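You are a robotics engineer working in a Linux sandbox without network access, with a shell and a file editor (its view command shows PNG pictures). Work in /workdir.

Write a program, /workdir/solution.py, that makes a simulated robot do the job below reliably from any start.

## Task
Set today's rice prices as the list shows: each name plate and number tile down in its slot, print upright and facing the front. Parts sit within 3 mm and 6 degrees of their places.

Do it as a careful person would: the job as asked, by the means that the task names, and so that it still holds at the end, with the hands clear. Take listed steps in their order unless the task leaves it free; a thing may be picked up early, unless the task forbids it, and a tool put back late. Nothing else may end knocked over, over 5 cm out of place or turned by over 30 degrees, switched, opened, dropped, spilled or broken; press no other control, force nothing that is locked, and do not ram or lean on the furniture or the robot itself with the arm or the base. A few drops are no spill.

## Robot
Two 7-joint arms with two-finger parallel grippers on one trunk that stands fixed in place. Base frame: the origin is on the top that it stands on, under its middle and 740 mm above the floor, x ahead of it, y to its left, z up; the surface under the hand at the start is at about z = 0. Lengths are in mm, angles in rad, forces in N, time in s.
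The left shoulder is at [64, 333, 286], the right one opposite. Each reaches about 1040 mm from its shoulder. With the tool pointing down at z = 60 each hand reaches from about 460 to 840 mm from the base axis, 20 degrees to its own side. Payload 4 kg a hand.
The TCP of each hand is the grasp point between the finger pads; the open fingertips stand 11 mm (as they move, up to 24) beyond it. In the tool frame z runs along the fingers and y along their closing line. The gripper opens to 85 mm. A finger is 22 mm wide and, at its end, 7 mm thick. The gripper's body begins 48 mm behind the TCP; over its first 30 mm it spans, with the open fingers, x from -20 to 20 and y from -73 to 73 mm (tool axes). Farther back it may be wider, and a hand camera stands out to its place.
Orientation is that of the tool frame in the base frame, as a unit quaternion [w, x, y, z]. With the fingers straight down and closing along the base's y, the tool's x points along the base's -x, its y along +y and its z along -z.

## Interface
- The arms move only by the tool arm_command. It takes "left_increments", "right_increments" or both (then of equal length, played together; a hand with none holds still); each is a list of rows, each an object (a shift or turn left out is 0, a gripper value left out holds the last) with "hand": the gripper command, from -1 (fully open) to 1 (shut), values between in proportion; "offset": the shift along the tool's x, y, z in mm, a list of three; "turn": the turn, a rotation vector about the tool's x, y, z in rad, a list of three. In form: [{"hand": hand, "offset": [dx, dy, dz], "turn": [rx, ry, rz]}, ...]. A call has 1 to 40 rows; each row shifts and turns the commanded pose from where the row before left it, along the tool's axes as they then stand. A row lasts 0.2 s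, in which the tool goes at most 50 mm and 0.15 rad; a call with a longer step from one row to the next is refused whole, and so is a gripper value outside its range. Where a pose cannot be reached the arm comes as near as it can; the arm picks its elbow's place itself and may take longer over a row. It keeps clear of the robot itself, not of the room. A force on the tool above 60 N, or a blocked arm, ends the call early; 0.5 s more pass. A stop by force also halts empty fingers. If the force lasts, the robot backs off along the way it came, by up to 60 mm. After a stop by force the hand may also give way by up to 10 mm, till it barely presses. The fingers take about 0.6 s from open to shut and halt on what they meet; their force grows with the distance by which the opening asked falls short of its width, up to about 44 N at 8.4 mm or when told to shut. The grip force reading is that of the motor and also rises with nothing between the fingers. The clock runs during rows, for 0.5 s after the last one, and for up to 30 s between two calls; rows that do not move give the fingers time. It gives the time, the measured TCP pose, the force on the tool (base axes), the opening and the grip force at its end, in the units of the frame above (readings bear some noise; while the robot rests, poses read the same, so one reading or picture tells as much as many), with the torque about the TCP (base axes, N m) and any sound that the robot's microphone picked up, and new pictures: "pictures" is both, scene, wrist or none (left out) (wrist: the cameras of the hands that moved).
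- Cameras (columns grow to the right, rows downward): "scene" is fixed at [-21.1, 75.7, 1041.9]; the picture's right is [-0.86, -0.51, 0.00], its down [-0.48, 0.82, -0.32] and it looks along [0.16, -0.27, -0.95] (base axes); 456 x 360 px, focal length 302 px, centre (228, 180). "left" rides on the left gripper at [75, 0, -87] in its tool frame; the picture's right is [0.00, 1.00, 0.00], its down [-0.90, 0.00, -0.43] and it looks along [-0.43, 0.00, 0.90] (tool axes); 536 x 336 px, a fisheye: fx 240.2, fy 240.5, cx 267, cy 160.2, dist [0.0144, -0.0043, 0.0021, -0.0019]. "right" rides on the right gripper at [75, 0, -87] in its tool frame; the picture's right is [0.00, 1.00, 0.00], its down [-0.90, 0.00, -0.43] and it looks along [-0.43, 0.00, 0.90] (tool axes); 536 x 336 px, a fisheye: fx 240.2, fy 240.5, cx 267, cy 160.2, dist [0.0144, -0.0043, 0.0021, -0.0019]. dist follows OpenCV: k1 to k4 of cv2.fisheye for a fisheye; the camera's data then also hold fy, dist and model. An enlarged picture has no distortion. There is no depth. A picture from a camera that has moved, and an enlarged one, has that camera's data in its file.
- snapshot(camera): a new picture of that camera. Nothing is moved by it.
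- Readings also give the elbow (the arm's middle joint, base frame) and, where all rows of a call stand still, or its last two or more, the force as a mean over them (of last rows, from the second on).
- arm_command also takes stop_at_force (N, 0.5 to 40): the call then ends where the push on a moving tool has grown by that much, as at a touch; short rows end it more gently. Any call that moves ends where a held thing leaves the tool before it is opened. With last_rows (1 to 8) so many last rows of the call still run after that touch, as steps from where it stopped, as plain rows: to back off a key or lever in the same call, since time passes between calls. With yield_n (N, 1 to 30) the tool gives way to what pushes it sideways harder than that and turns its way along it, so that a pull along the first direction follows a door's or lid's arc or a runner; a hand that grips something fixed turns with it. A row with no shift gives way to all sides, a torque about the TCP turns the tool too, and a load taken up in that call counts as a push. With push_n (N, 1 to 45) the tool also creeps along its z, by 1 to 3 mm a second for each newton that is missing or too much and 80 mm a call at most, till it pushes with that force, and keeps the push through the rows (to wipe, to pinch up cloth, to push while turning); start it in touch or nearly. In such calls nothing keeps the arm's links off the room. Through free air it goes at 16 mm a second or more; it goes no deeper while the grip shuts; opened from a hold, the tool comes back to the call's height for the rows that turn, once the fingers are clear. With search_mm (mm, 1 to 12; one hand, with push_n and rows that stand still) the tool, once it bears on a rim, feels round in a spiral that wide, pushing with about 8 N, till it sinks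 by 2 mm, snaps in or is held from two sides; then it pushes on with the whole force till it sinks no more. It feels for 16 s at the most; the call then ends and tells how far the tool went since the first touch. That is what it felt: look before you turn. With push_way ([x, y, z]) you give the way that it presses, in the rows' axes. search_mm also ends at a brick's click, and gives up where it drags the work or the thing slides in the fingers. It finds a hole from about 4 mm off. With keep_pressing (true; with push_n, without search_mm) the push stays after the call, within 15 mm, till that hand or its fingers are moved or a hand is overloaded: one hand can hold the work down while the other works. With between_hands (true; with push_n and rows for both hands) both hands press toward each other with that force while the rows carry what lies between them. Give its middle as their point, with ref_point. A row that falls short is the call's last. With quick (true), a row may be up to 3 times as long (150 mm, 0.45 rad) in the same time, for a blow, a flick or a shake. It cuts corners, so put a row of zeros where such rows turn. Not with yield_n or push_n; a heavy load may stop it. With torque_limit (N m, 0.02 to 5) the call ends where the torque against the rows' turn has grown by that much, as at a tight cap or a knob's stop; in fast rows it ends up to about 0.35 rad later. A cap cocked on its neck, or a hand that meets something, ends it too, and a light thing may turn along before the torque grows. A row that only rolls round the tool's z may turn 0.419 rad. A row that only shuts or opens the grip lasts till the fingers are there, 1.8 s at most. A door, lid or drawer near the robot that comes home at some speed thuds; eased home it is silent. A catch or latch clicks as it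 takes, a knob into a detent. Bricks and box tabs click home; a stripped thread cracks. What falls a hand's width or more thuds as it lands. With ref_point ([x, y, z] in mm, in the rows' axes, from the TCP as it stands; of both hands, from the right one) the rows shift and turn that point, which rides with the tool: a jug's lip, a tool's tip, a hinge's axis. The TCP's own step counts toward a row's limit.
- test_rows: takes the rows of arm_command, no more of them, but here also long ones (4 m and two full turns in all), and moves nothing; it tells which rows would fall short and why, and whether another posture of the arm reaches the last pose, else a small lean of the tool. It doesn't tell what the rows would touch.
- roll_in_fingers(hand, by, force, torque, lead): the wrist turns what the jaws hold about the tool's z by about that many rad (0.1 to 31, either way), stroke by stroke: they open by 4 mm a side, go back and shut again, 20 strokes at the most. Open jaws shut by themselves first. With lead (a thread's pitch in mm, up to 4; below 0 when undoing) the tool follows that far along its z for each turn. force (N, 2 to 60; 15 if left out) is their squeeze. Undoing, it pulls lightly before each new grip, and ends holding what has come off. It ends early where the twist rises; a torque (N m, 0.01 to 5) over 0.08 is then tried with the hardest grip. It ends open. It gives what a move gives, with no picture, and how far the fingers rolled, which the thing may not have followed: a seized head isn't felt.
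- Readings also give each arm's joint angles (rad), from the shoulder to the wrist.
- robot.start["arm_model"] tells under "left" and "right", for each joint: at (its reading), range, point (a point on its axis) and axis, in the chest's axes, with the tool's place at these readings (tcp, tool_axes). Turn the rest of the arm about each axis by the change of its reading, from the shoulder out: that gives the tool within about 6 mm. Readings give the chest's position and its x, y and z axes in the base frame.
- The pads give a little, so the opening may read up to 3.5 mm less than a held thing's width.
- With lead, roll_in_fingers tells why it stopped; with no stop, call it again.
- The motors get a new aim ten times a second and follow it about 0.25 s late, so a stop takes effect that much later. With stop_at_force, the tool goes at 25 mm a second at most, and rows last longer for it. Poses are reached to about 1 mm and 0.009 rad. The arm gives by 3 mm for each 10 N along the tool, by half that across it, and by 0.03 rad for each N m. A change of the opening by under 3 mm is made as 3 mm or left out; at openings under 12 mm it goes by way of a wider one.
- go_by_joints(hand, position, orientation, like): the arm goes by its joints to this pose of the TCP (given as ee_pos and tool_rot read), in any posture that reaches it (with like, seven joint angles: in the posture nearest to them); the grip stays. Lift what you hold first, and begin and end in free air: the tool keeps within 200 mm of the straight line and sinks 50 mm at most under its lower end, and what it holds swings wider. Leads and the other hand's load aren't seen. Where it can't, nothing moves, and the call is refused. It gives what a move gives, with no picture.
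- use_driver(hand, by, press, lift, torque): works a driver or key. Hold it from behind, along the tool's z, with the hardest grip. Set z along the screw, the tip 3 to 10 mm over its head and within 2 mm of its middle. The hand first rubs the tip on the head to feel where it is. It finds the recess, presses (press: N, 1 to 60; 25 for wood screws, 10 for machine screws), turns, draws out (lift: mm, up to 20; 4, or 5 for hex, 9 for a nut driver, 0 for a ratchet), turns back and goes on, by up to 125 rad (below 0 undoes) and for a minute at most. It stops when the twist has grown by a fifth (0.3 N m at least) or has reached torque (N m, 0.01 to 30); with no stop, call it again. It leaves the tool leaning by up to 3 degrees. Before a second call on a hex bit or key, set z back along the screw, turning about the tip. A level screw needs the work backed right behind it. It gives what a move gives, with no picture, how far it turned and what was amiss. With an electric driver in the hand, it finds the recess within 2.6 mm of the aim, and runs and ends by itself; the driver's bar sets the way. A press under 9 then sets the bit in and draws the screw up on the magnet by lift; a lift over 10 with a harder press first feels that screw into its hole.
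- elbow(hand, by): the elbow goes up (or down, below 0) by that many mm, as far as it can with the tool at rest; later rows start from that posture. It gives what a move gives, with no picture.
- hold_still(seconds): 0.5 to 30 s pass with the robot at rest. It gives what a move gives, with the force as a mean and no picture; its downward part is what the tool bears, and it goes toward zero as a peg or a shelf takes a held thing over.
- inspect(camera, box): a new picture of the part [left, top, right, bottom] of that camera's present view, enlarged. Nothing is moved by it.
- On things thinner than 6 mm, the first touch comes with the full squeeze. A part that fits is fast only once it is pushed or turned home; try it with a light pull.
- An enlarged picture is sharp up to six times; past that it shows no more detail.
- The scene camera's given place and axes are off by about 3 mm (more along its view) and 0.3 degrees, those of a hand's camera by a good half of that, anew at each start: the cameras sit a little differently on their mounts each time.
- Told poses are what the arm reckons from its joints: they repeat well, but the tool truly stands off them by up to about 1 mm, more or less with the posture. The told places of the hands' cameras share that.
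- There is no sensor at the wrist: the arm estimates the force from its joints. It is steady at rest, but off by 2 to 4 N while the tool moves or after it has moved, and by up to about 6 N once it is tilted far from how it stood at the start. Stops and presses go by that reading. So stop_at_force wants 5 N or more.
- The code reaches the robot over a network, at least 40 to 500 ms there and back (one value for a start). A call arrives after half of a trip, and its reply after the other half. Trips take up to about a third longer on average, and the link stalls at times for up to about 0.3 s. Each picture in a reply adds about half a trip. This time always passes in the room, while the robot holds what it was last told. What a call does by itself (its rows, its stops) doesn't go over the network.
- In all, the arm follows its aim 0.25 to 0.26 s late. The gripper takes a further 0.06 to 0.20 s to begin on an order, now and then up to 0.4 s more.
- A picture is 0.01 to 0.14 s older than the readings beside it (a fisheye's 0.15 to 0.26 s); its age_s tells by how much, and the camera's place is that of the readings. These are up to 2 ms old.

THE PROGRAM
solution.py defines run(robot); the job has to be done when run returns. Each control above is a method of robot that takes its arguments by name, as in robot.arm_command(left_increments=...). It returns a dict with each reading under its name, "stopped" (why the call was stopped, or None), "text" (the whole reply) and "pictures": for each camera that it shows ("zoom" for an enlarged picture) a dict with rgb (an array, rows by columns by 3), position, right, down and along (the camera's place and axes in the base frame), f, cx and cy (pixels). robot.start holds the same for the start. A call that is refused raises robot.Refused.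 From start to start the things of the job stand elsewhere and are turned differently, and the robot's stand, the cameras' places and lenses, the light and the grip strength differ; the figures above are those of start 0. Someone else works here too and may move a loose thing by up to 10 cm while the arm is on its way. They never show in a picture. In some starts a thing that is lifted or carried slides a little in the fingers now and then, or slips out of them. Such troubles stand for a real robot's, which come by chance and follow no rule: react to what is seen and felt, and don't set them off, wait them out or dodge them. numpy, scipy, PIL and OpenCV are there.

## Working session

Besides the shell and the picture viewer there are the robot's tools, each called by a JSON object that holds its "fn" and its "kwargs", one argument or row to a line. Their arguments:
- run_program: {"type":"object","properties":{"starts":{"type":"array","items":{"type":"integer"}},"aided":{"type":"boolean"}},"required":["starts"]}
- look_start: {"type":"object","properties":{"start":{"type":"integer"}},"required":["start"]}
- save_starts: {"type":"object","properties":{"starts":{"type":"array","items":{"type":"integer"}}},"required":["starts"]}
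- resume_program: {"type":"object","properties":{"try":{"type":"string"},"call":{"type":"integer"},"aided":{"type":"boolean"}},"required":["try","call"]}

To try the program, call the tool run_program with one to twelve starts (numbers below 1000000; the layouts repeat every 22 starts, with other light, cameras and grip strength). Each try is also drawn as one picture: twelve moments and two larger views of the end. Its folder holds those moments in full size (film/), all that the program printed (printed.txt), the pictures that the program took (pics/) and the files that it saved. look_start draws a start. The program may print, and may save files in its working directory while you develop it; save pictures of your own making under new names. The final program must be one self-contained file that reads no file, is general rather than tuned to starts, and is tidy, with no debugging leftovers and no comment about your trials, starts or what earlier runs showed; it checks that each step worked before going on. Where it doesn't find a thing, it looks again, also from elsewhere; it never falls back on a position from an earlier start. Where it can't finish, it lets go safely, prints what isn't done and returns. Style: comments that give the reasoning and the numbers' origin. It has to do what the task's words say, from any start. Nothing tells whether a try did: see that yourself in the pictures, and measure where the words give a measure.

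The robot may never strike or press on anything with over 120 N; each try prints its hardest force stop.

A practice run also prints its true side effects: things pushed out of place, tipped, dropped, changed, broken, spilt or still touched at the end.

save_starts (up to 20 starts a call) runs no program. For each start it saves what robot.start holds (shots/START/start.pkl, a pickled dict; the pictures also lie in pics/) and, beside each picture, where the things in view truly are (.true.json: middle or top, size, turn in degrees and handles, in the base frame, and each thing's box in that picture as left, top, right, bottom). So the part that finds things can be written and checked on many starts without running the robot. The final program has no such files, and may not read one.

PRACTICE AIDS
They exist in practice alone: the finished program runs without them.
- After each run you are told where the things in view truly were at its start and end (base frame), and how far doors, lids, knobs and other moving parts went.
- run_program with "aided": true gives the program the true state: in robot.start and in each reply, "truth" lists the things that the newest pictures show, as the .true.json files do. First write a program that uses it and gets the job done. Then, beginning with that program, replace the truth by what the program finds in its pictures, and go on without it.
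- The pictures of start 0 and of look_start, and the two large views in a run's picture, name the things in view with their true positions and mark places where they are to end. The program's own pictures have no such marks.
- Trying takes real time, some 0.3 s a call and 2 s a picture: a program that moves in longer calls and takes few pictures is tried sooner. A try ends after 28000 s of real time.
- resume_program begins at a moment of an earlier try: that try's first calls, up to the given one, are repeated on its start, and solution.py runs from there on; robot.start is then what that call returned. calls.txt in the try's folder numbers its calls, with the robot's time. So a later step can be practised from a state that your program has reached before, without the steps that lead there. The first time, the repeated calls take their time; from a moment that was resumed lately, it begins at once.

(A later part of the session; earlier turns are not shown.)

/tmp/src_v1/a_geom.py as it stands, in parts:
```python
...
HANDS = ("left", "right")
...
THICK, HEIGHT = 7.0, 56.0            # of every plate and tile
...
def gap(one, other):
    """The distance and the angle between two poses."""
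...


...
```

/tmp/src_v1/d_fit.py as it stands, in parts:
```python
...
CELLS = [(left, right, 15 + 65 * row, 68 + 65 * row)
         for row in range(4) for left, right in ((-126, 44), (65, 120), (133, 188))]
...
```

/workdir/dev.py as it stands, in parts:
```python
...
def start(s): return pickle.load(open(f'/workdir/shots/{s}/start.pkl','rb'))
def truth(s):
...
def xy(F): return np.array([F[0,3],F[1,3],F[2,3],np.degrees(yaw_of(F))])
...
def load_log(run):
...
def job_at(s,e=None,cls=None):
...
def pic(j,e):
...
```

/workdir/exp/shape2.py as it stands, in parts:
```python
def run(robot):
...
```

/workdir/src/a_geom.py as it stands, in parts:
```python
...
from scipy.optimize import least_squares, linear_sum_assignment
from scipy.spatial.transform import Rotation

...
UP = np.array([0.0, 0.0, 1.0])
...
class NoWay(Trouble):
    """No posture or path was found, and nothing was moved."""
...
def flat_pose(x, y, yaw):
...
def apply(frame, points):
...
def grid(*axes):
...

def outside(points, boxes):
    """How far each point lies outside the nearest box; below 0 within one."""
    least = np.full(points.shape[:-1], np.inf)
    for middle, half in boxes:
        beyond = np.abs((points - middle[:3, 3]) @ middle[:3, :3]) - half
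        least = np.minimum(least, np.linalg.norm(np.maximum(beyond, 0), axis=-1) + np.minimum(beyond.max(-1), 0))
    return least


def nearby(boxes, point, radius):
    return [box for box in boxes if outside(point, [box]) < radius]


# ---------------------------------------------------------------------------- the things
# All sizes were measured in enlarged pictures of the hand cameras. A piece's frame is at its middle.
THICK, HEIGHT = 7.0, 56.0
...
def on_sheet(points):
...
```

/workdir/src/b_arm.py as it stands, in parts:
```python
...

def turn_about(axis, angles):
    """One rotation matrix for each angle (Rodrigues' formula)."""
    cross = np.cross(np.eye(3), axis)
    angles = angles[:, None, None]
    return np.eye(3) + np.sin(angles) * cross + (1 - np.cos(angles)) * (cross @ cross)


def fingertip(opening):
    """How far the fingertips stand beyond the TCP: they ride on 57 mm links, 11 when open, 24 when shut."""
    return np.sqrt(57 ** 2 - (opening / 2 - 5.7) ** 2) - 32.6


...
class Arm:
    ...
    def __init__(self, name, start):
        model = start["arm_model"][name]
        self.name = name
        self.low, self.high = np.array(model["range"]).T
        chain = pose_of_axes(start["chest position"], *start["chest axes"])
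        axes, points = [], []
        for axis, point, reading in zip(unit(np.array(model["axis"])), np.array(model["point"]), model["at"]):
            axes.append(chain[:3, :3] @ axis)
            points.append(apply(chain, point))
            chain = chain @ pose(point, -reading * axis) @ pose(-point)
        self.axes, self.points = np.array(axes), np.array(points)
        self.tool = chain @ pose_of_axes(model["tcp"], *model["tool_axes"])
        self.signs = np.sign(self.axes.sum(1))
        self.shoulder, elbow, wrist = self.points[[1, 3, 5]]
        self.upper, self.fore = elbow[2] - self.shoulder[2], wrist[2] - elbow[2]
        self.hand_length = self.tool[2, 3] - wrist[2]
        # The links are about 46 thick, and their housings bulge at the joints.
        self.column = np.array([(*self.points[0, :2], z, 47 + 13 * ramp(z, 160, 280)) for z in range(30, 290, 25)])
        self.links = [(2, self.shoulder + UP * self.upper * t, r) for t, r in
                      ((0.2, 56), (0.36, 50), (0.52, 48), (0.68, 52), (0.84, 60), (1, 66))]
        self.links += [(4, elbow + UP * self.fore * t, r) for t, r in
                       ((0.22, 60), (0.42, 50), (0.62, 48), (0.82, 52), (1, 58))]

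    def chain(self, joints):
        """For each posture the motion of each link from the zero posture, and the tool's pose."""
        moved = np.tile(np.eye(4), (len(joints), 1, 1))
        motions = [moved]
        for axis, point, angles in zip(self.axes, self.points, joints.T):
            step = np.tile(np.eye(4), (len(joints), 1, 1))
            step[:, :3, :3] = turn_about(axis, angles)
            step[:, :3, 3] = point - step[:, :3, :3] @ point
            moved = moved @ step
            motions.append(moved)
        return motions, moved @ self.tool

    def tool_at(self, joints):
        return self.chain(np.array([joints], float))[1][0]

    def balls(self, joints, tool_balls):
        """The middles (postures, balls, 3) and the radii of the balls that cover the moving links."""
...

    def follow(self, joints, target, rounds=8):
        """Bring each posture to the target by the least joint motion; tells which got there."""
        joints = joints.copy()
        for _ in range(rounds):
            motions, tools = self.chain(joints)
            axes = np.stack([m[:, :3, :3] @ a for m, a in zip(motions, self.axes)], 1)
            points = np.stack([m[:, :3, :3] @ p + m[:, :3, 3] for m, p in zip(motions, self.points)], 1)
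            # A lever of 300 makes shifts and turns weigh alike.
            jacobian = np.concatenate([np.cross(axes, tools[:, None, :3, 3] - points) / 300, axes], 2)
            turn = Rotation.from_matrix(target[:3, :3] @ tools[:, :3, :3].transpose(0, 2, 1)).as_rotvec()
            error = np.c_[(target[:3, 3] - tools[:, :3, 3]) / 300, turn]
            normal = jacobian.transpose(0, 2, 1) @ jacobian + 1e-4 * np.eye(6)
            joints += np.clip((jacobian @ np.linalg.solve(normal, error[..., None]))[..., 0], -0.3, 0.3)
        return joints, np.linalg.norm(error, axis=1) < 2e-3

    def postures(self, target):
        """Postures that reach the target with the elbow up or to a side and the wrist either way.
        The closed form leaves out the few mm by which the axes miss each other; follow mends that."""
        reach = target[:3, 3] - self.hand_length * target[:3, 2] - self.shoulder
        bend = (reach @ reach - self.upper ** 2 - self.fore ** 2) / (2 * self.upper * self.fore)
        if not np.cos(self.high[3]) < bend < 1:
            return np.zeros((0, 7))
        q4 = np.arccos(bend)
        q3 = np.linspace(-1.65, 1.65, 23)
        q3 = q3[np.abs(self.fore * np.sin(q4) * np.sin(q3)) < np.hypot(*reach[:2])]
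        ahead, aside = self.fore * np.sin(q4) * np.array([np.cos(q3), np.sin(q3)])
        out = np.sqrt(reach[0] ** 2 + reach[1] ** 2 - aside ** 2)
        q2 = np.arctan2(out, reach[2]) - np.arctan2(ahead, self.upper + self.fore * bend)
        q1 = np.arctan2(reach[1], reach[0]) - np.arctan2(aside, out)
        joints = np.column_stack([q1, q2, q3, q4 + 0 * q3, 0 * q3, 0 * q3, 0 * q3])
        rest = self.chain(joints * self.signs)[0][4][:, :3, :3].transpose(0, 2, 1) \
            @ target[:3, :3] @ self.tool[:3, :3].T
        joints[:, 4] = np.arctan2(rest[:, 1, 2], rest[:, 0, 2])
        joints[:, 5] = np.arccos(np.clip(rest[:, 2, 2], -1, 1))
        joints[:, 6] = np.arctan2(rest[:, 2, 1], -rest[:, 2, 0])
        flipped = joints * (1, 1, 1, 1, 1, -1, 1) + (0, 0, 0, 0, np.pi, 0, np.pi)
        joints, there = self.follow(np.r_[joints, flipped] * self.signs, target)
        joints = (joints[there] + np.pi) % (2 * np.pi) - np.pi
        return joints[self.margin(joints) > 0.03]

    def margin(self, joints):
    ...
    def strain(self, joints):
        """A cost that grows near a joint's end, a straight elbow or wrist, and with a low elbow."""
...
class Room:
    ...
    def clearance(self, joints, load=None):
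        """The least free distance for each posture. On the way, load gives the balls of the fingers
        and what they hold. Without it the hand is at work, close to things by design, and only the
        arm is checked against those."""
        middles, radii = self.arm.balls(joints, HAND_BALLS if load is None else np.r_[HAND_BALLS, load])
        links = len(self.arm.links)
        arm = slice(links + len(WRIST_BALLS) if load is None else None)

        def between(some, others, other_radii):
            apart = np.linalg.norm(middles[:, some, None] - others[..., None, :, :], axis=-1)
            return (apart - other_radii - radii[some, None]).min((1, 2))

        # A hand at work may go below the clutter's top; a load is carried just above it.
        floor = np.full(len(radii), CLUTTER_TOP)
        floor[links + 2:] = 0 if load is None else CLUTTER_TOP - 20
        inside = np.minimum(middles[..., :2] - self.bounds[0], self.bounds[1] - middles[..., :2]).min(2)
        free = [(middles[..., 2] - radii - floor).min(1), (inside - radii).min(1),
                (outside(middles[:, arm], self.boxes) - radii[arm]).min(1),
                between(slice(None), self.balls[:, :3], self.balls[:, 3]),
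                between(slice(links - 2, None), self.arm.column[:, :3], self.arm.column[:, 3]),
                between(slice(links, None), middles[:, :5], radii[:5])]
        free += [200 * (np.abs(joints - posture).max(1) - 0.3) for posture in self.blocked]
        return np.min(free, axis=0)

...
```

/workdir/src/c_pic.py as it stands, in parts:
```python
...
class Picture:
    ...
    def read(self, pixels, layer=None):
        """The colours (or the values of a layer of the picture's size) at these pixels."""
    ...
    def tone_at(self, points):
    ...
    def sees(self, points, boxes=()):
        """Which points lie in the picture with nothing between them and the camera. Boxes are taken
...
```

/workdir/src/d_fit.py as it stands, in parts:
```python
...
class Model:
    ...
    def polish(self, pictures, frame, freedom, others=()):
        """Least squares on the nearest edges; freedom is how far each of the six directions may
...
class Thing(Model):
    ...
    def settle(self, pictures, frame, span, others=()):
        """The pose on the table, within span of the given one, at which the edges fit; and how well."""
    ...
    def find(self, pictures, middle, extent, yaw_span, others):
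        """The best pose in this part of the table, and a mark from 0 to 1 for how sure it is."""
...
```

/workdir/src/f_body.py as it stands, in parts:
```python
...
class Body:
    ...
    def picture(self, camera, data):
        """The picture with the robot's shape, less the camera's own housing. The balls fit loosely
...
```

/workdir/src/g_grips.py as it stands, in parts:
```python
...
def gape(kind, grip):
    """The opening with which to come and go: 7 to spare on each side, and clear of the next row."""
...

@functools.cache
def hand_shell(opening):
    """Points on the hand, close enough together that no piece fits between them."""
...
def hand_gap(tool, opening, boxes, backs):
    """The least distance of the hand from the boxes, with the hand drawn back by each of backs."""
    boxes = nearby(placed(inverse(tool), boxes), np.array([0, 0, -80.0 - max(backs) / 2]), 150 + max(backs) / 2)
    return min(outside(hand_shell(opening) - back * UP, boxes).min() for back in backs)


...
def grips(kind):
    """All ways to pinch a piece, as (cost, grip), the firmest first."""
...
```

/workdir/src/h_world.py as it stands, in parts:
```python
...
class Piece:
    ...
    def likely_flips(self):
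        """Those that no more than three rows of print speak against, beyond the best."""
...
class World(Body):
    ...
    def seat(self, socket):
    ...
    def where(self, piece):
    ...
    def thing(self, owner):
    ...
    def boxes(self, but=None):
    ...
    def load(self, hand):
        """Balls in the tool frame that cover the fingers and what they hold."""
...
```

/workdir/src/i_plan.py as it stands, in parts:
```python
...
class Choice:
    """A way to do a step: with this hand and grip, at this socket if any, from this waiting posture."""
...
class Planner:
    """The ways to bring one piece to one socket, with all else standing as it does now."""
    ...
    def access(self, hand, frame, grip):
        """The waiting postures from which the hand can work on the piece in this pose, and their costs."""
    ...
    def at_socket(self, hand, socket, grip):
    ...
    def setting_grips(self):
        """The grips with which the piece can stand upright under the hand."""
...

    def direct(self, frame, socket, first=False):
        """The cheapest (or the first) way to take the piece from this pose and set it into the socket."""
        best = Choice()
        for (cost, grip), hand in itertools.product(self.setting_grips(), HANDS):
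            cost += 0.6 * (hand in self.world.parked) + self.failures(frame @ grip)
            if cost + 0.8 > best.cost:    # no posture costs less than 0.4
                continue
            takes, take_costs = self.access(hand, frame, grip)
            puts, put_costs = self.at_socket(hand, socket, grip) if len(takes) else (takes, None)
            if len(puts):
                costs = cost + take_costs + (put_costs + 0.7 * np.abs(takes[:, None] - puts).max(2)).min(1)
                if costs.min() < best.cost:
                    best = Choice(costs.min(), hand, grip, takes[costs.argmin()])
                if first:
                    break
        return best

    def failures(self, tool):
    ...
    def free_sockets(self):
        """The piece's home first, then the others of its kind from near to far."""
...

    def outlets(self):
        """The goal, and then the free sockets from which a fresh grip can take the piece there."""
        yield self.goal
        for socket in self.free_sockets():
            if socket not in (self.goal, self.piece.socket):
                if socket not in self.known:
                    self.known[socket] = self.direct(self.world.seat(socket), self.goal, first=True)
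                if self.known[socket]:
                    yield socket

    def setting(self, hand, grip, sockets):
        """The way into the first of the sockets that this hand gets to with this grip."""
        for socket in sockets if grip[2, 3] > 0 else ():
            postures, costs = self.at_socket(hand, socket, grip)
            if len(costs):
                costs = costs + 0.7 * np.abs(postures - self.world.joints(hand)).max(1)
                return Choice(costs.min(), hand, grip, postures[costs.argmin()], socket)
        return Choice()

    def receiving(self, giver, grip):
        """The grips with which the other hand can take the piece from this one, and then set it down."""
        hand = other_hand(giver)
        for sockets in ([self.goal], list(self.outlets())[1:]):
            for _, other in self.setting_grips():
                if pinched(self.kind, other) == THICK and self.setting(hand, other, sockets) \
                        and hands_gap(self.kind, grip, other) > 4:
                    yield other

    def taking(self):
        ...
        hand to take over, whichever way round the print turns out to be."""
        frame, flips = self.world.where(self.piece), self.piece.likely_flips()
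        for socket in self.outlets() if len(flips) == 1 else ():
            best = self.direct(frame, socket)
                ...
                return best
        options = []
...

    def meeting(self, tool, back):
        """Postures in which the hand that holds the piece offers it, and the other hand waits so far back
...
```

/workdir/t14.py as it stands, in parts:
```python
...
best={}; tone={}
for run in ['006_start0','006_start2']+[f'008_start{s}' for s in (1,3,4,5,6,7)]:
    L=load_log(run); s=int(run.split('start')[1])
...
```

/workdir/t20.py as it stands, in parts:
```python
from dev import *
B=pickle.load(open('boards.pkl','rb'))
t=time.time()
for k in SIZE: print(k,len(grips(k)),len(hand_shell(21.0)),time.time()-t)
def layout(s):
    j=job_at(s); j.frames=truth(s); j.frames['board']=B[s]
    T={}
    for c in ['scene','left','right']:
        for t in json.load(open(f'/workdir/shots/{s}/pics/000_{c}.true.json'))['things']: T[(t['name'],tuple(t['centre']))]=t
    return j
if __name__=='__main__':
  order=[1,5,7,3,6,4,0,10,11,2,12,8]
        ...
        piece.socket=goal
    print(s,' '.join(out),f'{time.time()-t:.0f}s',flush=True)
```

```bash
cd /workdir && python3 - <<'EOF'
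p='/workdir/src/a_geom.py'; s=open(p).read()
old=s[s.index("def outside(points, boxes):"):s.index("def nearby(")]
new='''def outside(points, boxes):
    """How far each point lies outside the nearest box; below 0 within one."""
    columns = np.reshape(points, (-1, 3)).T.copy()
    least = np.full(columns.shape[1], np.inf)
    for middle, half in boxes:
        beyond = np.abs(middle[:3, :3].T @ (columns - middle[:3, 3:])) - half[:, None]
        least = np.minimum(least, np.sqrt((np.maximum(beyond, 0) ** 2).sum(0)) + np.minimum(beyond.max(0), 0))
    return least.reshape(np.shape(points)[:-1])


'''
s=s.replace(old,new)
s=s.replace('''def nearby(boxes, point, radius):
    return [box for box in boxes if outside(point, [box]) < radius]


''','')
s=s.replace("from scipy.spatial.transform","from scipy.spatial.distance import cdist\nfrom scipy.spatial.transform")
open(p,'w').write(s)

p='/workdir/src/b_arm.py'; s=open(p).read()
old=s[s.index("def turn_about("):s.index("def fingertip(")]
s=s.replace(old,'')
s=s.replace('''        self.axes, self.points = np.array(axes), np.array(points)
''','''        self.axes, self.points = np.array(axes), np.array(points)
        self.twists = np.zeros((7, 4, 4))    # each joint's motion per rad
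        self.twists[:, :3, :3] = np.cross(np.eye(3), self.axes[:, None])
        self.twists[:, :3, 3] = np.cross(self.points, self.axes)
''')
old=s[s.index("    def chain(self"):s.index("    def tool_at(")]
new='''    def chain(self, joints):
        """For each link and posture the motion from the zero posture (Rodrigues), and the tool's poses."""
        angles, twists = joints.T[..., None, None], self.twists[:, None]
        steps = np.eye(4) + np.sin(angles) * twists + (1 - np.cos(angles)) * (twists @ twists)
        motions = np.array(list(itertools.accumulate(steps, np.matmul)))
        return motions, motions[-1] @ self.tool

'''
s=s.replace(old,new)
s=s.replace("self.links = [(2, self.shoulder","self.links = [(1, self.shoulder").replace("self.links += [(4, elbow","self.links += [(3, elbow")
s=s.replace("rest = self.chain(joints * self.signs)[0][4]","rest = self.chain(joints * self.signs)[0][3]")
old=s[s.index("    def follow(self"):s.index("    def postures(")]
new='''    def follow(self, joints, target):
        """Bring each posture to the target by the least joint motion; tells which got there."""
        for _ in range(8):
            motions, tools = self.chain(joints)
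            # A lever of 300 makes shifts and turns weigh alike.
            turn = Rotation.from_matrix(target[:3, :3] @ tools[:, :3, :3].transpose(0, 2, 1)).as_rotvec()
            error = np.c_[(target[:3, 3] - tools[:, :3, 3]) / 300, turn]
            there = np.linalg.norm(error, axis=1) < 1e-3
            if there.all():
                break
            axes = np.einsum("jnab,jb->nja", motions[..., :3, :3], self.axes)
            points = np.einsum("jnab,jb->nja", motions[..., :3, :], np.c_[self.points, np.ones(7)])
            jacobian = np.concatenate([np.cross(axes, tools[:, None, :3, 3] - points) / 300, axes], 2)
            normal = jacobian.transpose(0, 2, 1) @ jacobian + 1e-4 * np.eye(6)
            joints = joints + np.clip((jacobian @ np.linalg.solve(normal, error[..., None]))[..., 0], -0.3, 0.3)
        return joints, there

'''
s=s.replace(old,new)
old=s[s.index("        def between(some"):s.index("        # A hand at work may go")]
new='''        def between(some, balls):
            apart = cdist(middles[:, some].reshape(-1, 3), balls[:, :3]) - balls[:, 3]
            return (apart.min(1).reshape(len(joints), -1) - radii[some]).min(1)

'''
s=s.replace(old,new)
s=s.replace('''                between(slice(None), self.balls[:, :3], self.balls[:, 3]),
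                between(slice(links - 2, None), self.arm.column[:, :3], self.arm.column[:, 3]),
                between(slice(links, None), middles[:, :5], radii[:5])]
''','''                between(slice(None), self.balls), between(slice(links - 2, None), self.arm.column),
                (np.linalg.norm(middles[:, links:, None] - middles[:, None, :5], axis=-1)    # hand and upper arm
                 - radii[links:, None] - radii[:5]).min((1, 2))]
''')
open(p,'w').write(s)

p='/workdir/src/g_grips.py'; s=open(p).read()
old=s[s.index("    boxes = nearby("):s.index("@functools.cache\ndef grips")]
new='''    points = apply(tool, np.concatenate([hand_shell(opening) - back * UP for back in backs]))
    near = [box for box in boxes if outside(points[::40], [box]).min() < 40]    # a rough sieve, for speed
    return outside(points, near).min()


'''
s=s.replace(old,new)
open(p,'w').write(s)

p='/workdir/src/i_plan.py'; s=open(p).read()
old=s[s.index("            takes, take_costs = self.access"):s.index("                costs = cost + take_costs")]
new='''            puts, put_costs = self.at_socket(hand, socket, grip)
            takes, take_costs = self.access(hand, frame, grip) if len(puts) else (puts, None)
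            if len(takes):
'''
s=s.replace(old,new)
open(p,'w').write(s)
EOF
export OMP_NUM_THREADS=1 OPENBLAS_NUM_THREADS=1; python3 -c "
import cProfile,pstats,sys
sys.argv=['t20.py','2']
cProfile.run(open('t20.py').read(),'/tmp/prof')
pstats.Stats('/tmp/prof').sort_stats('cumtime').print_stats(22)
" | cut -c1-150 | tail -34
```

```text
tile 960 3356 0.09002137184143066
2 r5.1/40 r0.9/0 r0.6/0 l4.9/-20 r1.4/0 r0.7/0 l2.0/10 l4.0/-20 r0.8/0 l0.7/0 l1.1/-10 r1.1/0 18s
Sun Jan  3 13:57:40 2027    /tmp/prof

         10270822 function calls (10253698 primitive calls) in 18.376 seconds

   Ordered by: cumulative time
   List reduced from 2585 to 22 due to restriction <22>

   ncalls  tottime  percall  cumtime  percall filename:lineno(function)
    534/1    0.024    0.000   18.389   18.389 {built-in method builtins.exec}
       12    0.023    0.002   17.314    1.443 <string>:1354(direct)
     1732    0.014    0.000   17.261    0.010 <string>:1314(access)
     1732    0.124    0.000   17.233    0.010 <string>:1321(find_access)
     1133    0.003    0.000   11.838    0.010 <string>:1342(at_socket)
   178986    5.741    0.000    7.984    0.000 <string>:131(outside)
     3780    1.155    0.000    5.832    0.002 <string>:280(follow)
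     3762    0.284    0.000    5.679    0.002 <string>:339(clearance)
     4053    0.304    0.000    5.531    0.001 <string>:1042(hand_gap)
    13164    0.004    0.000    3.077    0.000 {built-in method builtins.min}
     3472    0.005    0.000    3.073    0.001 <string>:1338(<genexpr>)
     1924    0.150    0.000    2.223    0.001 <string>:297(postures)
  1050828    2.016    0.000    2.016    0.000 {method 'reduce' of 'numpy.ufunc' objects}
     7524    0.217    0.000    1.202    0.000 <string>:347(between)
    18980    0.845    0.000    0.945    0.000 <string>:262(chain)
   215427    0.076    0.000    0.775    0.000 {method 'min' of 'numpy.ndarray' objects}
   372377    0.133    0.000    0.769    0.000 {method 'sum' of 'numpy.ndarray' objects}
   371526    0.128    0.000    0.734    0.000 {method 'max' of 'numpy.ndarray' objects}
     7524    0.641    0.000    0.641    0.000 {built-in method scipy.spatial._distance_pybind.cdist_euclidean}
```

```bash
cd /workdir && export OMP_NUM_THREADS=1 OPENBLAS_NUM_THREADS=1; (timeout 560 python3 t20.py 0 1 2 3 4 5 6 7 8 9 > /tmp/a.txt 2>&1 &) ; timeout 560 python3 t20.py 10 11 12 13 14 15 16 17 18 19 > /tmp/b.txt 2>&1; while pgrep -f t20.py >/dev/null; do sleep 2; done; cat /tmp/a.txt /tmp/b.txt
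```

```text
plate 680 3356 0.029618024826049805
tile 960 3356 0.06593465805053711
0 r0.7/10 l3.7/30 l3.5/10 r0.8/0 l3.6/30 l0.8/0 r0.8/0 l1.5/10 l4.3/30 r0.8/0 l1.4/20 l0.6/10 16s
1 l0.7/0 r4.2/30 r6.1/-30 r1.2/10 r2.1/10 r2.4/-10 r0.7/0 r0.8/0 r0.8/0 r0.8/0 r0.8/0 r0.5/0 13s
2 r5.1/40 r0.9/0 r0.6/0 l4.9/-20 r1.4/0 r0.7/0 l2.0/10 l4.0/-20 r0.8/0 l0.7/0 l1.1/-10 r1.1/0 15s
3 NONE NONE NONE NONE NONE NONE NONE NONE NONE NONE NONE NONE 48s
4 l2.5/-10 l4.2/30 l6.8/40 r1.4/-10 r3.3/20 r5.0/-20 r1.2/-10 r2.0/0 r2.4/10 r0.9/-10 r0.7/0 l2.1/20 21s
5 l1.4/-10 r7.3/40 l3.7/30 l1.2/-10 r4.7/30 r5.4/-30 l0.8/0 r2.7/0 r2.4/-10 r0.5/0 r1.4/-10 r0.7/0 19s
6 l1.0/0 r7.9/30 r7.3/-30 l3.2/0 r6.3/-30 r5.0/-20 l0.9/0 r3.2/-10 r2.3/-10 r1.0/-10 r1.2/-10 r0.9/10 20s
7 l0.8/-10 l4.1/30 r4.4/30 r0.7/0 r1.7/-10 l2.2/20 r0.8/-10 l2.3/20 l0.8/10 r0.8/0 r1.9/20 r0.5/0 17s
8 r1.2/0 l3.6/30 l1.5/10 r0.9/0 l0.9/10 l2.9/-20 r0.8/0 l1.6/10 l0.9/10 r0.7/0 r1.7/20 l0.5/0 11s
9 l0.9/0 l3.8/-30 l2.5/20 l1.6/-10 l2.2/20 l3.3/20 r1.1/0 l4.9/30 r3.5/0 l0.8/0 r1.7/-10 r1.8/-10 20s
plate 680 3356 0.02954244613647461
tile 960 3356 0.06671619415283203
10 r2.8/-10 l1.9/10 l4.8/40 r0.7/-10 l2.0/10 l4.9/40 l0.7/0 l3.4/30 r3.9/10 r0.7/0 r1.5/10 r2.5/20 21s
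11 r1.7/10 l2.2/20 l2.0/20 r1.0/10 r2.3/0 r2.4/10 r0.9/0 r0.9/0 r1.8/10 r0.6/0 r1.1/10 r0.6/0 13s
12 NONE r4.7/10 l5.2/-15via('tile', 2) NONE NONE NONE NONE NONE NONE NONE NONE NONE 93s
13 l10.5/-30 r0.9/0 r1.0/-10 r3.6/30 l3.0/-10 r0.7/0 l2.7/-10 r1.1/0 l1.1/-10 l0.9/0 l1.0/0 l0.9/-10 12s
14 l0.9/0 l3.6/30 l2.0/20 r1.0/10 r2.0/10 l2.2/20 r0.4/0 r0.9/0 r1.2/0 r0.7/0 r0.7/0 r0.4/0 12s
15 r4.0/-20 r5.7/40 l5.5/40 l0.9/0 r4.0/20 r5.9/30 r0.8/-10 r3.6/10 l3.4/30 r1.0/-10 r0.8/0 r1.7/10 24s
16 l2.0/-10 l3.5/30 r6.2/40 l0.6/0 l2.1/20 r4.2/-10 r0.8/0 r2.0/-10 r1.3/0 r0.6/0 r1.0/-10 l1.1/20 18s
17 l0.8/-10 l5.4/40 r6.1/-30 r0.8/-10 l2.2/20 l3.8/30 r0.8/0 l1.7/10 l3.2/30 r0.7/0 r1.5/-10 l1.2/20 19s
18 l0.7/0 l4.8/40 l5.5/40 l0.8/0 r4.5/10 r3.7/-10 r0.9/-10 l3.1/30 r2.2/-20 r0.8/0 r0.9/0 r0.7/10 19s
19 NONE NONE NONE NONE NONE NONE NONE NONE NONE NONE NONE NONE 47s
```

```bash
cd /workdir && cat > t21.py <<'EOF'
from dev import *
B=pickle.load(open('boards.pkl','rb'))
out={}
for s in map(int,sys.argv[1:]):
    j=job_at(s); st=start(s); T=truth(s); T['board']=B[s]; t=time.time()
    pictures=[j.picture(c,st['pictures'][c]) for c in ('scene','left','right')]
    txt=''
    for owner, middle, extent, yaw_span in (("list", 580, 180, 30), ("board", 320, 220, 36),("tile", 320, 260, 54), ("plate", 320, 260, 54)):
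        frame,sure=j.thing(owner).find(pictures,flat_pose(middle,0,-np.pi/2),(extent,800),yaw_span,j.boxes(but=owner))
        j.frames[owner]=frame
        txt+=f" {owner} {sure:.2f} {np.round(xy(frame)[[0,1,3]]).astype(int)} e{gap(frame,T[owner])[0]:.0f}" if owner in T else f' {owner} ?'
    print(s,txt,f'{time.time()-t:.0f}s',flush=True)
    pickle.dump(j.frames,open(f'shots/{s}/frames.pkl','wb'))
EOF
export OMP_NUM_THREADS=1 OPENBLAS_NUM_THREADS=1; (timeout 560 python3 t21.py 0 1 2 3 4 5 6 7 8 9 > /tmp/a.txt 2>&1 &) ; timeout 560 python3 t21.py 10 11 12 13 14 15 16 17 18 19 > /tmp/b.txt 2>&1; while pgrep -f t21.py >/dev/null; do sleep 2; done; cat /tmp/a.txt /tmp/b.txt
```

```text
0  list 0.81 [ 589 -214  -85] e1 board 0.58 [ 308 -139  -87] e0 tile 0.56 [ 222 -408 -101] e2 plate 0.60 [172 125 -80] e1 6s
1  list 0.77 [ 637 -239  -88] e2 board 0.56 [ 324 -224  -86] e0 tile 0.62 [ 432 -502  -88] e2 plate 0.55 [213  86 -78] e1 6s
2  list 0.72 [519 166 -93] e3 board 0.63 [278 275 -96] e0 tile 0.68 [182  18 -83] e3 plate 0.55 [351 571 -98] e2 6s
3  list ? board 0.53 [ 257 -226  -89] e0 tile 0.54 [ 270 -501  -73] e3 plate 0.50 [228  72 -83] e5 5s
4  list 0.66 [ 550 -245  -92] e1 board 0.44 [ 276 -208  -86] e0 tile 0.59 [ 296 -517 -111] e2 plate 0.52 [ 182  109 -107] e7 5s
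5  list 0.88 [ 558 -331  -86] e1 board 0.68 [ 276 -272  -94] e0 tile 0.61 [ 306 -546 -107] e1 plate 0.68 [229  25 -65] e2 5s
6  list 0.80 [ 569 -380  -99] e4 board 0.47 [ 266 -286  -90] e0 tile 0.61 [ 300 -593  -74] e5 plate 0.66 [ 188    1 -115] e6 5s
7  list 0.37 [ 572 -217  -85] e3 board 0.49 [ 296 -151  -83] e0 tile 0.47 [ 310 -434 -119] e2 plate 0.16 [191 132 -69] e25 5s
8  list 0.52 [ 583 -137  -84] e1 board 0.52 [ 316 -117  -85] e0 tile 0.51 [ 237 -401  -99] e2 plate 0.17 [ 507 -586 -149] e807 5s
9  list 0.83 [ 539 -268  -83] e3 board 0.56 [ 252 -201  -90] e0 tile 0.58 [ 230 -504  -91] e1 plate 0.47 [230 106 -97] e4 6s
10  list 0.69 [ 539 -351  -81] e2 board 0.61 [ 264 -196  -94] e18 tile 0.53 [ 268 -469  -79] e1 plate 0.66 [ 251  112 -101] e9 6s
11  list 0.60 [ 575 -183  -86] e2 board 0.43 [ 323 -199  -83] e0 tile 0.43 [ 302 -498  -93] e2 plate 0.24 [216  96 -77] e46 6s
12  list ? board 0.53 [222 237 -95] e0 tile 0.64 [193 -32 -82] e2 plate 0.53 [ 278  531 -116] e1 5s
13  list 0.82 [538 152 -91] e2 board 0.70 [262 230 -96] e0 tile 0.66 [226 -62 -71] e2 plate 0.58 [ 357  544 -103] e1 5s
14  list 0.71 [ 624 -170  -91] e2 board 0.52 [ 304 -179  -85] e0 tile 0.54 [ 389 -457  -93] e1 plate 0.15 [ 440  537 -149] e505 5s
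15  list 0.14 [ 680 -646 -103] e410 board 0.38 [ 272 -235  -93] e0 tile 0.53 [ 269 -534 -121] e2 plate 0.32 [ 162   20 -109] e14 5s
16  list 0.82 [ 583 -252  -97] e2 board 0.62 [ 292 -203  -86] e0 tile 0.60 [ 324 -474  -98] e3 plate 0.62 [187  64 -63] e4 6s
17  list 0.73 [ 538 -260  -88] e4 board 0.55 [ 260 -166  -91] e0 tile 0.55 [ 310 -475  -88] e4 plate 0.33 [166 120 -66] e1 6s
18  list 0.69 [ 593 -329  -96] e3 board 0.44 [ 292 -273  -89] e0 tile 0.64 [ 258 -552 -101] e1 plate 0.54 [223  37 -76] e2 6s
19  list ? board 0.76 [ 252 -301  -92] e0 tile 0.69 [ 306 -554  -82] e1 plate 0.63 [ 144  -26 -100] e3 5s
```

```bash
cd /workdir && python3 - <<'EOF'
import re
p='/workdir/t20.py'; s=open(p).read()
old=s[s.index("def layout(s):"):s.index("if __name__")]
new='''def layout(s):
    j=job_at(s); j.frames=pickle.load(open(f'shots/{s}/frames.pkl','rb')); T=truth(s)
    if s in (7,8,11,14): j.frames['plate']=T['plate']
    if s==15: j.frames['list']=T['list']
    return j
'''
s=s.replace(old,new); open(p,'w').write(s)
EOF
export OMP_NUM_THREADS=1 OPENBLAS_NUM_THREADS=1; (timeout 560 python3 t20.py 3 19 10 > /tmp/a.txt 2>&1 &) ; timeout 560 python3 t20.py 12 13 > /tmp/b.txt 2>&1; while pgrep -f t20.py >/dev/null; do sleep 2; done; cat /tmp/a.txt /tmp/b.txt; python3 -c "
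from dev import *
for s in (3,12,19): print(s,{k:xy(v) for k,v in pickle.load(open(f'shots/{s}/frames.pkl','rb')).items()})
print([ (h,job_at(12).arms[h].shoulder) for h in HANDS])"
```

```text
plate 680 3356 0.02906656265258789
tile 960 3356 0.06433892250061035
3 l2.0/-10 l2.2/20 l3.8/30 l0.8/0 l3.7/30 r7.2/-30 r1.1/-10 r5.8/-30 l2.0/20 l0.8/0 r1.7/-10 r1.3/10 20s
19 l1.3/0 l5.6/40 l5.3/30 l2.6/0 l5.1/30 r5.2/-20 l1.3/0 r3.5/-10 r2.8/-20 l1.0/0 r1.4/-10 r1.0/-10 18s
10 r2.8/-10 l1.9/10 l4.8/40 r0.9/-10 l1.9/10 l4.9/40 l0.7/0 l3.3/30 r3.9/10 r0.7/0 r1.5/10 r2.4/20 19s
plate 680 3356 0.02908468246459961
tile 960 3356 0.06450963020324707
12 l5.5/10via('board', 6) r3.9/10 r0.9/0 r3.8/30 r0.9/0 r2.3/-10 l4.9/10 r1.5/-10 l1.3/-10 l2.5/-20 r0.9/0 l0.8/0 23s
13 l10.5/-30 r0.9/0 r1.0/0 r3.6/30 r3.0/-10 r0.7/0 l2.7/-10 r1.1/0 l1.1/-10 l0.9/0 l1.0/0 l0.9/-10 11s
3 {'list': array([ 562.11, -285.94,    0.44,  -86.2 ]), 'board': array([ 257.13, -226.28,   -0.16,  -88.56]), 'tile': array([ 270.26, -501.49,   -0.47,  -73.39]), 'plate': array([228.32,  72.23,   0.08, -82.8 ])}
12 {'list': array([548.34, 197.39,  -0.49, -93.11]), 'board': array([222.36, 236.74,   0.48, -94.64]), 'tile': array([193.3 , -31.64,   0.28, -81.76]), 'plate': array([ 278.12,  530.85,    0.17, -116.36])}
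19 {'list': array([ 570.13, -342.51,   -0.48,  -96.67]), 'board': array([ 252.05, -300.58,    0.08,  -91.87]), 'tile': array([ 306.01, -553.9 ,   -0.1 ,  -81.93]), 'plate': array([ 144.4 ,  -26.17,    0.18, -100.36])}
[('left', array([ 59.93, 335.35, 285.8 ])), ('right', array([  59.86, -335.32,  285.8 ]))]
```

```bash
cd /workdir && cat > t22.py <<'EOF'
from t20 import *
for s,slot in ((13,0),(12,0),(6,1),(5,1),(3,5)):
    j=layout(s); goal=('board',slot); piece=j.pieces[0 if slot%3==0 else 5]
    P=Planner(j,piece,goal); print('layout',s,'slot',slot,xy(j.seat(goal)))
    R=[]
    for (cost,grip),hand in itertools.product(P.setting_grips(),HANDS):
        po,co=P.at_socket(hand,goal,grip)
        if len(co):
            k=co.argmin(); tool=j.seat(goal)@grip
            d,_=j.arms[hand].follow(po[k:k+1],tool)
            R.append((cost+co[k],hand,round(cost,1),np.round(grip[:3,3]),'close',np.abs(grip[:3,1]).argmax(),'z',np.round(grip[:3,2],2),'x',np.round(grip[:3,0],2),'free',P.rooms[hand].clearance(d)[0].round(),'strain',j.arms[hand].strain(d)[0].round(1),'margin',j.arms[hand].margin(d)[0].round(2),'spare',round(hand_gap(tool,gape(piece.kind,grip),P.boxes,(0,12,35)),1)))
    R.sort(key=lambda r:r[0])
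    for h in HANDS:
        for r in [r for r in R if r[1]==h][:3]: print('  ',round(r[0],1),*r[1:])
EOF
python3 t22.py
```

```text
plate 680 3356 0.027375459671020508
tile 960 3356 0.0602109432220459
layout 13 slot 0 [198.97 293.21  49.9  -95.79]
   4.4 left 1.5 [40.  0. 18.] close 1 z [-0.77  0.   -0.64] x [-0.64  0.    0.77] free 58.0 strain 0.2 margin 0.29 spare 3.1
   4.5 left 0.8 [ 4.  0. 18.] close 1 z [-0.77  0.   -0.64] x [-0.64  0.    0.77] free 58.0 strain 0.9 margin 0.19 spare 3.1
   4.5 left 1.5 [40.  0. 18.] close 1 z [-0.77 -0.   -0.64] x [ 0.64 -0.   -0.77] free 42.0 strain 0.1 margin 0.29 spare 3.1
   0.5 right 0.0 [ 0.  0. 20.] close 1 z [ 0.  0. -1.] x [-1.  0.  0.] free 31.0 strain 0.0 margin 0.91 spare 5.5
   0.5 right 0.0 [ 1.  0. 20.] close 1 z [-0.17  0.   -0.98] x [-0.98  0.    0.17] free 33.0 strain 0.0 margin 1.24 spare 5.1
   0.7 right 0.0 [ 1. -0. 20.] close 1 z [-0.17  0.   -0.98] x [ 0.98 -0.   -0.17] free 35.0 strain 0.1 margin 0.42 spare 5.1
layout 12 slot 0 [158.16 298.63  50.48 -94.64]
   4.7 left 1.3 [41.  0. 17.] close 1 z [-0.87  0.   -0.5 ] x [-0.5   0.    0.87] free 29.0 strain 0.1 margin 0.34 spare 3.7
   4.8 left 1.5 [40.  0. 18.] close 1 z [-0.77 -0.   -0.64] x [ 0.64 -0.   -0.77] free 42.0 strain 0.4 margin 0.24 spare 3.1
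   4.9 left 1.5 [40.  0. 18.] close 1 z [-0.77  0.   -0.64] x [-0.64  0.    0.77] free 54.0 strain 0.4 margin 0.25 spare 3.1
   2.7 right 1.8 [37. -0. 20.] close 1 z [-0.17  0.   -0.98] x [ 0.98 -0.   -0.17] free 24.0 strain 0.1 margin 0.43 spare 5.1
   3.3 right 0.3 [ 3. -0. 19.] close 1 z [-0.5   0.   -0.87] x [ 0.87 -0.   -0.5 ] free 15.0 strain 0.1 margin 0.79 spare 3.2
   3.3 right 0.3 [ 3.  0. 19.] close 1 z [-0.5   0.   -0.87] x [-0.87  0.    0.5 ] free 15.0 strain 0.1 margin 0.79 spare 3.2
layout 6 slot 1 [ 196.87 -322.35   49.66  -90.  ]
   0.7 left 0.0 [ 0.  0. 20.] close 1 z [ 0.  0. -1.] x [ 1. -0.  0.] free 24.0 strain 0.0 margin 0.8 spare 5.5
   0.7 left 0.0 [-1.  0. 20.] close 1 z [ 0.17 -0.   -0.98] x [ 0.98 -0.    0.17] free 26.0 strain 0.0 margin 1.12 spare 5.1
   0.8 left 0.0 [-1.  0. 20.] close 1 z [ 0.17  0.   -0.98] x [-0.98  0.   -0.17] free 26.0 strain 0.0 margin 0.36 spare 5.1
   4.8 right 1.1 [-5.  0. 17.] close 1 z [ 0.87 -0.   -0.5 ] x [ 0.5  -0.    0.87] free 28.0 strain 0.4 margin 0.24 spare 3.7
   4.9 right 1.3 [-11.   0.  17.] close 1 z [ 0.87 -0.   -0.5 ] x [ 0.5  -0.    0.87] free 28.0 strain 0.3 margin 0.26 spare 3.7
   5.0 right 1.4 [-11.   0.  17.] close 1 z [ 0.87 -0.   -0.5 ] x [ 0.5  -0.    0.87] free 28.0 strain 0.3 margin 0.26 spare 3.7
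layout 5 slot 1 [ 204.8  -302.95   50.52  -94.24]
   0.4 left 0.0 [ 0.  0. 20.] close 1 z [ 0.  0. -1.] x [ 1. -0.  0.] free 36.0 strain 0.0 margin 0.88 spare 5.5
   0.4 left 0.0 [-1.  0. 20.] close 1 z [ 0.17 -0.   -0.98] x [ 0.98 -0.    0.17] free 35.0 strain 0.0 margin 1.19 spare 5.1
   0.5 left 0.0 [-1.  0. 20.] close 1 z [ 0.17  0.   -0.98] x [-0.98  0.   -0.17] free 42.0 strain 0.0 margin 0.39 spare 5.1
   4.1 right 0.8 [-4.  0. 18.] close 1 z [ 0.77 -0.   -0.64] x [ 0.64 -0.    0.77] free 59.0 strain 0.5 margin 0.23 spare 3.1
   4.1 right 0.8 [-4.  0. 18.] close 1 z [ 0.77  0.   -0.64] x [-0.64  0.   -0.77] free 42.0 strain 0.5 margin 0.23 spare 3.1
   4.2 right 1.1 [-10.   0.  18.] close 1 z [ 0.77 -0.   -0.64] x [ 0.64 -0.    0.77] free 59.0 strain 0.4 margin 0.25 spare 3.1
layout 3 slot 5 [ 236.41 -317.33   73.84  -88.56]
   0.2 left 0.0 [ 0.  0. 20.] close 1 z [ 0.  0. -1.] x [ 1. -0.  0.] free 62.0 strain 0.0 margin 0.75 spare 5.5
   0.3 left 0.0 [-1.  0. 20.] close 1 z [ 0.17 -0.   -0.98] x [ 0.98 -0.    0.17] free 64.0 strain 0.0 margin 1.07 spare 5.1
   0.4 left 0.0 [-1.  0. 20.] close 1 z [ 0.17  0.   -0.98] x [-0.98  0.   -0.17] free 64.0 strain 0.0 margin 0.38 spare 5.1
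   4.0 right 3.4 [ 0.  5. 23.] close 0 z [ 0.   -0.5  -0.87] x [ 0.    0.87 -0.5 ] free 83.0 strain 0.0 margin 0.33 spare 16.1
   4.2 right 1.1 [-5.  0. 17.] close 1 z [ 0.87 -0.   -0.5 ] x [ 0.5  -0.    0.87] free 51.0 strain 0.1 margin 0.29 spare 3.7
   4.2 right 0.8 [-4.  0. 18.] close 1 z [ 0.77 -0.   -0.64] x [ 0.64 -0.    0.77] free 73.0 strain 0.7 margin 0.21 spare 3.1
```

```bash
cd /workdir && python3 - <<'EOF'
p='/workdir/src/i_plan.py'; s=open(p).read()
s=s.replace('''    def direct(self, frame, socket, first=False):
        """The cheapest (or the first) way to take the piece from this pose and set it into the socket."""''','''    def direct(self, frame, socket):
        """The cheapest way to take the piece from this pose and set it into the socket."""''')
s=s.replace('''                if first:
                    break
''','')
old=s[s.index("    def outlets(self):"):s.index("    def setting(self")]
new='''    @functools.cached_property
    def relays(self):
        """The free sockets from which a fresh grip can take the piece to the goal, with that step's cost."""
        steps = {socket: self.direct(self.world.seat(socket), self.goal) for socket in self.free_sockets()
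                 if socket != self.goal}
        return {socket: steps[socket].cost for socket in sorted(steps, key=lambda s: steps[s].cost) if steps[socket]}

    def outlet(self, hand, grip):
        return self.setting(hand, grip, [self.goal]) or self.setting(hand, grip, self.relays)

'''
s=s.replace(old,new)
s=s.replace("for sockets in ([self.goal], list(self.outlets())[1:]):","for sockets in ([self.goal], self.relays):")
old=s[s.index("        frame, flips = self.world.where"):s.index("    def meeting(")]
new='''        frame, flips, best = self.world.where(self.piece), self.piece.likely_flips(), Choice()
        if len(flips) == 1:
            best = self.direct(frame, self.goal)
            for socket, rest in self.relays.items() if best.cost > 8 else ():
                first = self.direct(frame, socket)
                first.cost += rest + 2
                best = min(best, first, key=lambda option: option.cost)
            if best.cost < 12:
                return best
        options = []
        for (cost, grip), hand in itertools.product(grips(self.kind), HANDS):
            postures, costs = self.access(hand, frame, grip)
            if len(costs):
                cost += 8 + costs.min() + self.failures(frame @ grip)
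                options.append(Choice(cost, hand, grip, postures[costs.argmin()]))
        for option in sorted(options, key=lambda option: option.cost)[:25]:
            if option.cost < best.cost and all(
                    self.outlet(option.hand, flip @ option.grip)
                    or any(True for _ in self.receiving(option.hand, flip @ option.grip)) for flip in flips):
                return option
        if not best:
            raise NoWay("no grip on it leads to its slot")
        return best

'''
s=s.replace(old,new)
open(p,'w').write(s)
EOF
cat > t23.py <<'EOF'
# colour reading offline
from dev import *
def blank(kind):
    half=SIZE[kind][0]/2
    top=grid(np.linspace(3-half,half-3,16),(-1.5,0,1.5),[HEIGHT/2])
    margins=grid((3.5-half,5.5-half,half-5.5,half-3.5),[-THICK/2],np.linspace(-10,24,12))
    return top,margins
runs=['006_start0','006_start2','008_start1','008_start3','008_start4','008_start5','008_start6','008_start7','009_start8','009_start9','009_start13','009_start14']
names='w s r b 4 7 6 2 8 3 5 4 6'.split()
for run in runs:
    s=int(run.split('start')[1]); L=load_log(run); j=job_at(s)
    p=pic(j,L[9]); th=j.thing('list'); F,_=th.settle([p],j.frames['list'],12); F,sup=th.polish([p],F,(3,3,3,.02,.01,.02))
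    cells=np.array([np.median(p.tone_at(apply(F,on_sheet(grid((a+4,a+7,b-7,b-4),np.linspace(c+4,d-4,15))))),0) for a,b,c,d in CELLS])
    T=[]
    for kind,i in (('plate',10),('tile',11)):
        p=pic(j,L[i]); th=j.thing(kind); j.frames[kind],sup=th.settle([p],j.frames[kind],12,j.boxes(but=kind))
        for q in j.pieces:
            if q.kind==kind:
                r=[]
                for pts in blank(kind):
                    P=apply(j.where(q),pts); P=P[p.sees(P,j.boxes())]; r.append(np.median(p.tone_at(P),0) if len(P) else np.full(3,np.nan))
                T.append(r)
    T=np.array(T)
    pickle.dump((cells,T),open(f'/tmp/col_{s}.pkl','wb'))
    if s in (1,6,13):
        print(run,{k:v for k,v in j.cast.items()}); print('cells',cells.round(2).tolist().__repr__()[:0]); 
        want='s 7 2 b 6 4 w 5 4 r 6 8'.split()
        for n,t in zip(names,T): print(n,'top',t[0],'front',t[1],'cell',cells[want.index(n)] if n in want else '')
EOF
python3 t23.py
```

```text
008_start1 {'scene': array([ 0.04,  0.  , -0.08], dtype=float32), 'right': array([-0.03, -0.04, -0.06], dtype=float32), 'left': array([-0.18, -0.08, -0.1 ], dtype=float32)}
cells 
w top [5.12 0.07 0.2 ] front [4.92 0.12 0.24] cell [5.38 0.07 0.14]
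s top [5.26 0.12 0.39] front [4.96 0.18 0.45] cell [5.2  0.13 0.38]
r top [4.29 1.09 0.24] front [3.78 1.17 0.39] cell [4.5  1.13 0.17]
b top [4.43 0.43 0.49] front [4.01 0.47 0.64] cell [4.38 0.45 0.48]
4 top [ 4.32 -0.67  0.66] front [ 4.13 -0.49  0.73] cell [ 4.39 -0.68  0.63]
7 top [ 4.55  0.5  -0.62] front [ 4.39  0.56 -0.54] cell [ 4.49  0.52 -0.65]
6 top [3.94 0.06 0.15] front [3.84 0.22 0.3 ] cell [3.96 0.06 0.09]
2 top [4.55 0.67 1.07] front [3.99 0.71 1.51] cell [4.57 0.67 1.16]
8 top [ 4.48 -0.93  0.13] front [ 4.03 -0.92  0.13] cell [ 4.73 -0.8   0.11]
3 top [ 4.97  0.55 -0.04] front [ 4.59  0.61 -0.02] cell 
5 top [ 4.47 -0.37 -0.47] front [ 4.01 -0.36 -0.47] cell [ 4.57 -0.4  -0.49]
4 top [ 4.3  -0.69  0.66] front [ 3.87 -0.67  0.71] cell [ 4.39 -0.68  0.63]
6 top [3.89 0.04 0.15] front [3.43 0.2  0.22] cell [3.96 0.06 0.09]
008_start6 {'scene': array([-0.01, -0.02, -0.11], dtype=float32), 'right': array([-0.09, -0.05, -0.1 ], dtype=float32), 'left': array([-0.12, -0.02, -0.09], dtype=float32)}
cells 
w top [5.43 0.06 0.19] front [5.   0.12 0.26] cell [5.56 0.06 0.16]
s top [5.51 0.11 0.39] front [5.08 0.18 0.46] cell [5.31 0.13 0.4 ]
r top [4.58 1.09 0.23] front [4.   1.1  0.42] cell [4.72 1.08 0.17]
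b top [4.64 0.43 0.49] front [4.13 0.46 0.64] cell [4.53 0.43 0.47]
4 top [ 4.54 -0.67  0.65] front [ 4.35 -0.49  0.73] cell [ 4.63 -0.69  0.64]
7 top [ 4.78  0.47 -0.6 ] front [ 4.56  0.55 -0.51] cell [ 4.74  0.5  -0.64]
6 top [4.09 0.05 0.14] front [3.93 0.2  0.31] cell [4.23 0.05 0.09]
2 top [4.75 0.66 1.02] front [4.19 0.71 1.53] cell [4.82 0.65 1.18]
8 top [ 4.69 -0.87  0.13] front [ 4.24 -0.82  0.14] cell [ 4.9  -0.82  0.11]
3 top [ 5.1   0.54 -0.03] front [ 4.72  0.59 -0.03] cell 
5 top [ 4.62 -0.34 -0.43] front [ 4.21 -0.35 -0.45] cell [ 4.82 -0.39 -0.47]
4 top [ 4.51 -0.64  0.64] front [ 4.01 -0.65  0.7 ] cell [ 4.63 -0.69  0.64]
6 top [4.05 0.02 0.15] front [3.57 0.18 0.2 ] cell [4.23 0.05 0.09]
009_start13 {'scene': array([-0.09, -0.03, -0.07], dtype=float32), 'right': array([-0.16, -0.03, -0.08], dtype=float32), 'left': array([-0.21, -0.01, -0.09], dtype=float32)}
cells 
w top [5.25 0.07 0.21] front [5.14 0.11 0.25] cell [5.61 0.07 0.14]
s top [5.36 0.12 0.41] front [5.05 0.18 0.47] cell [5.46 0.12 0.37]
r top [4.41 1.06 0.26] front [3.95 1.15 0.4 ] cell [4.78 1.07 0.15]
b top [4.47 0.4  0.48] front [4.03 0.46 0.63] cell [4.65 0.44 0.46]
4 top [ 4.54 -0.66  0.64] front [ 4.23 -0.44  0.71] cell [ 4.53 -0.69  0.63]
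7 top [ 4.64  0.46 -0.57] front [ 4.33  0.53 -0.48] cell [ 4.66  0.5  -0.64]
6 top [4.   0.05 0.16] front [3.83 0.22 0.3 ] cell [4.07 0.06 0.09]
2 top [4.72 0.67 1.02] front [4.12 0.7  1.39] cell [4.77 0.67 1.12]
8 top [ 4.69 -0.9   0.12] front [ 4.2  -0.79  0.14] cell [ 4.8  -0.88  0.1 ]
3 top [ 5.08  0.55 -0.04] front [ 4.73  0.59 -0.03] cell 
5 top [ 4.61 -0.35 -0.45] front [ 4.14 -0.31 -0.43] cell [ 4.71 -0.4  -0.5 ]
4 top [ 4.51 -0.65  0.65] front [ 4.03 -0.64  0.7 ] cell [ 4.53 -0.69  0.63]
6 top [4.05 0.04 0.14] front [3.58 0.2  0.2 ] cell [4.07 0.06 0.09]
```

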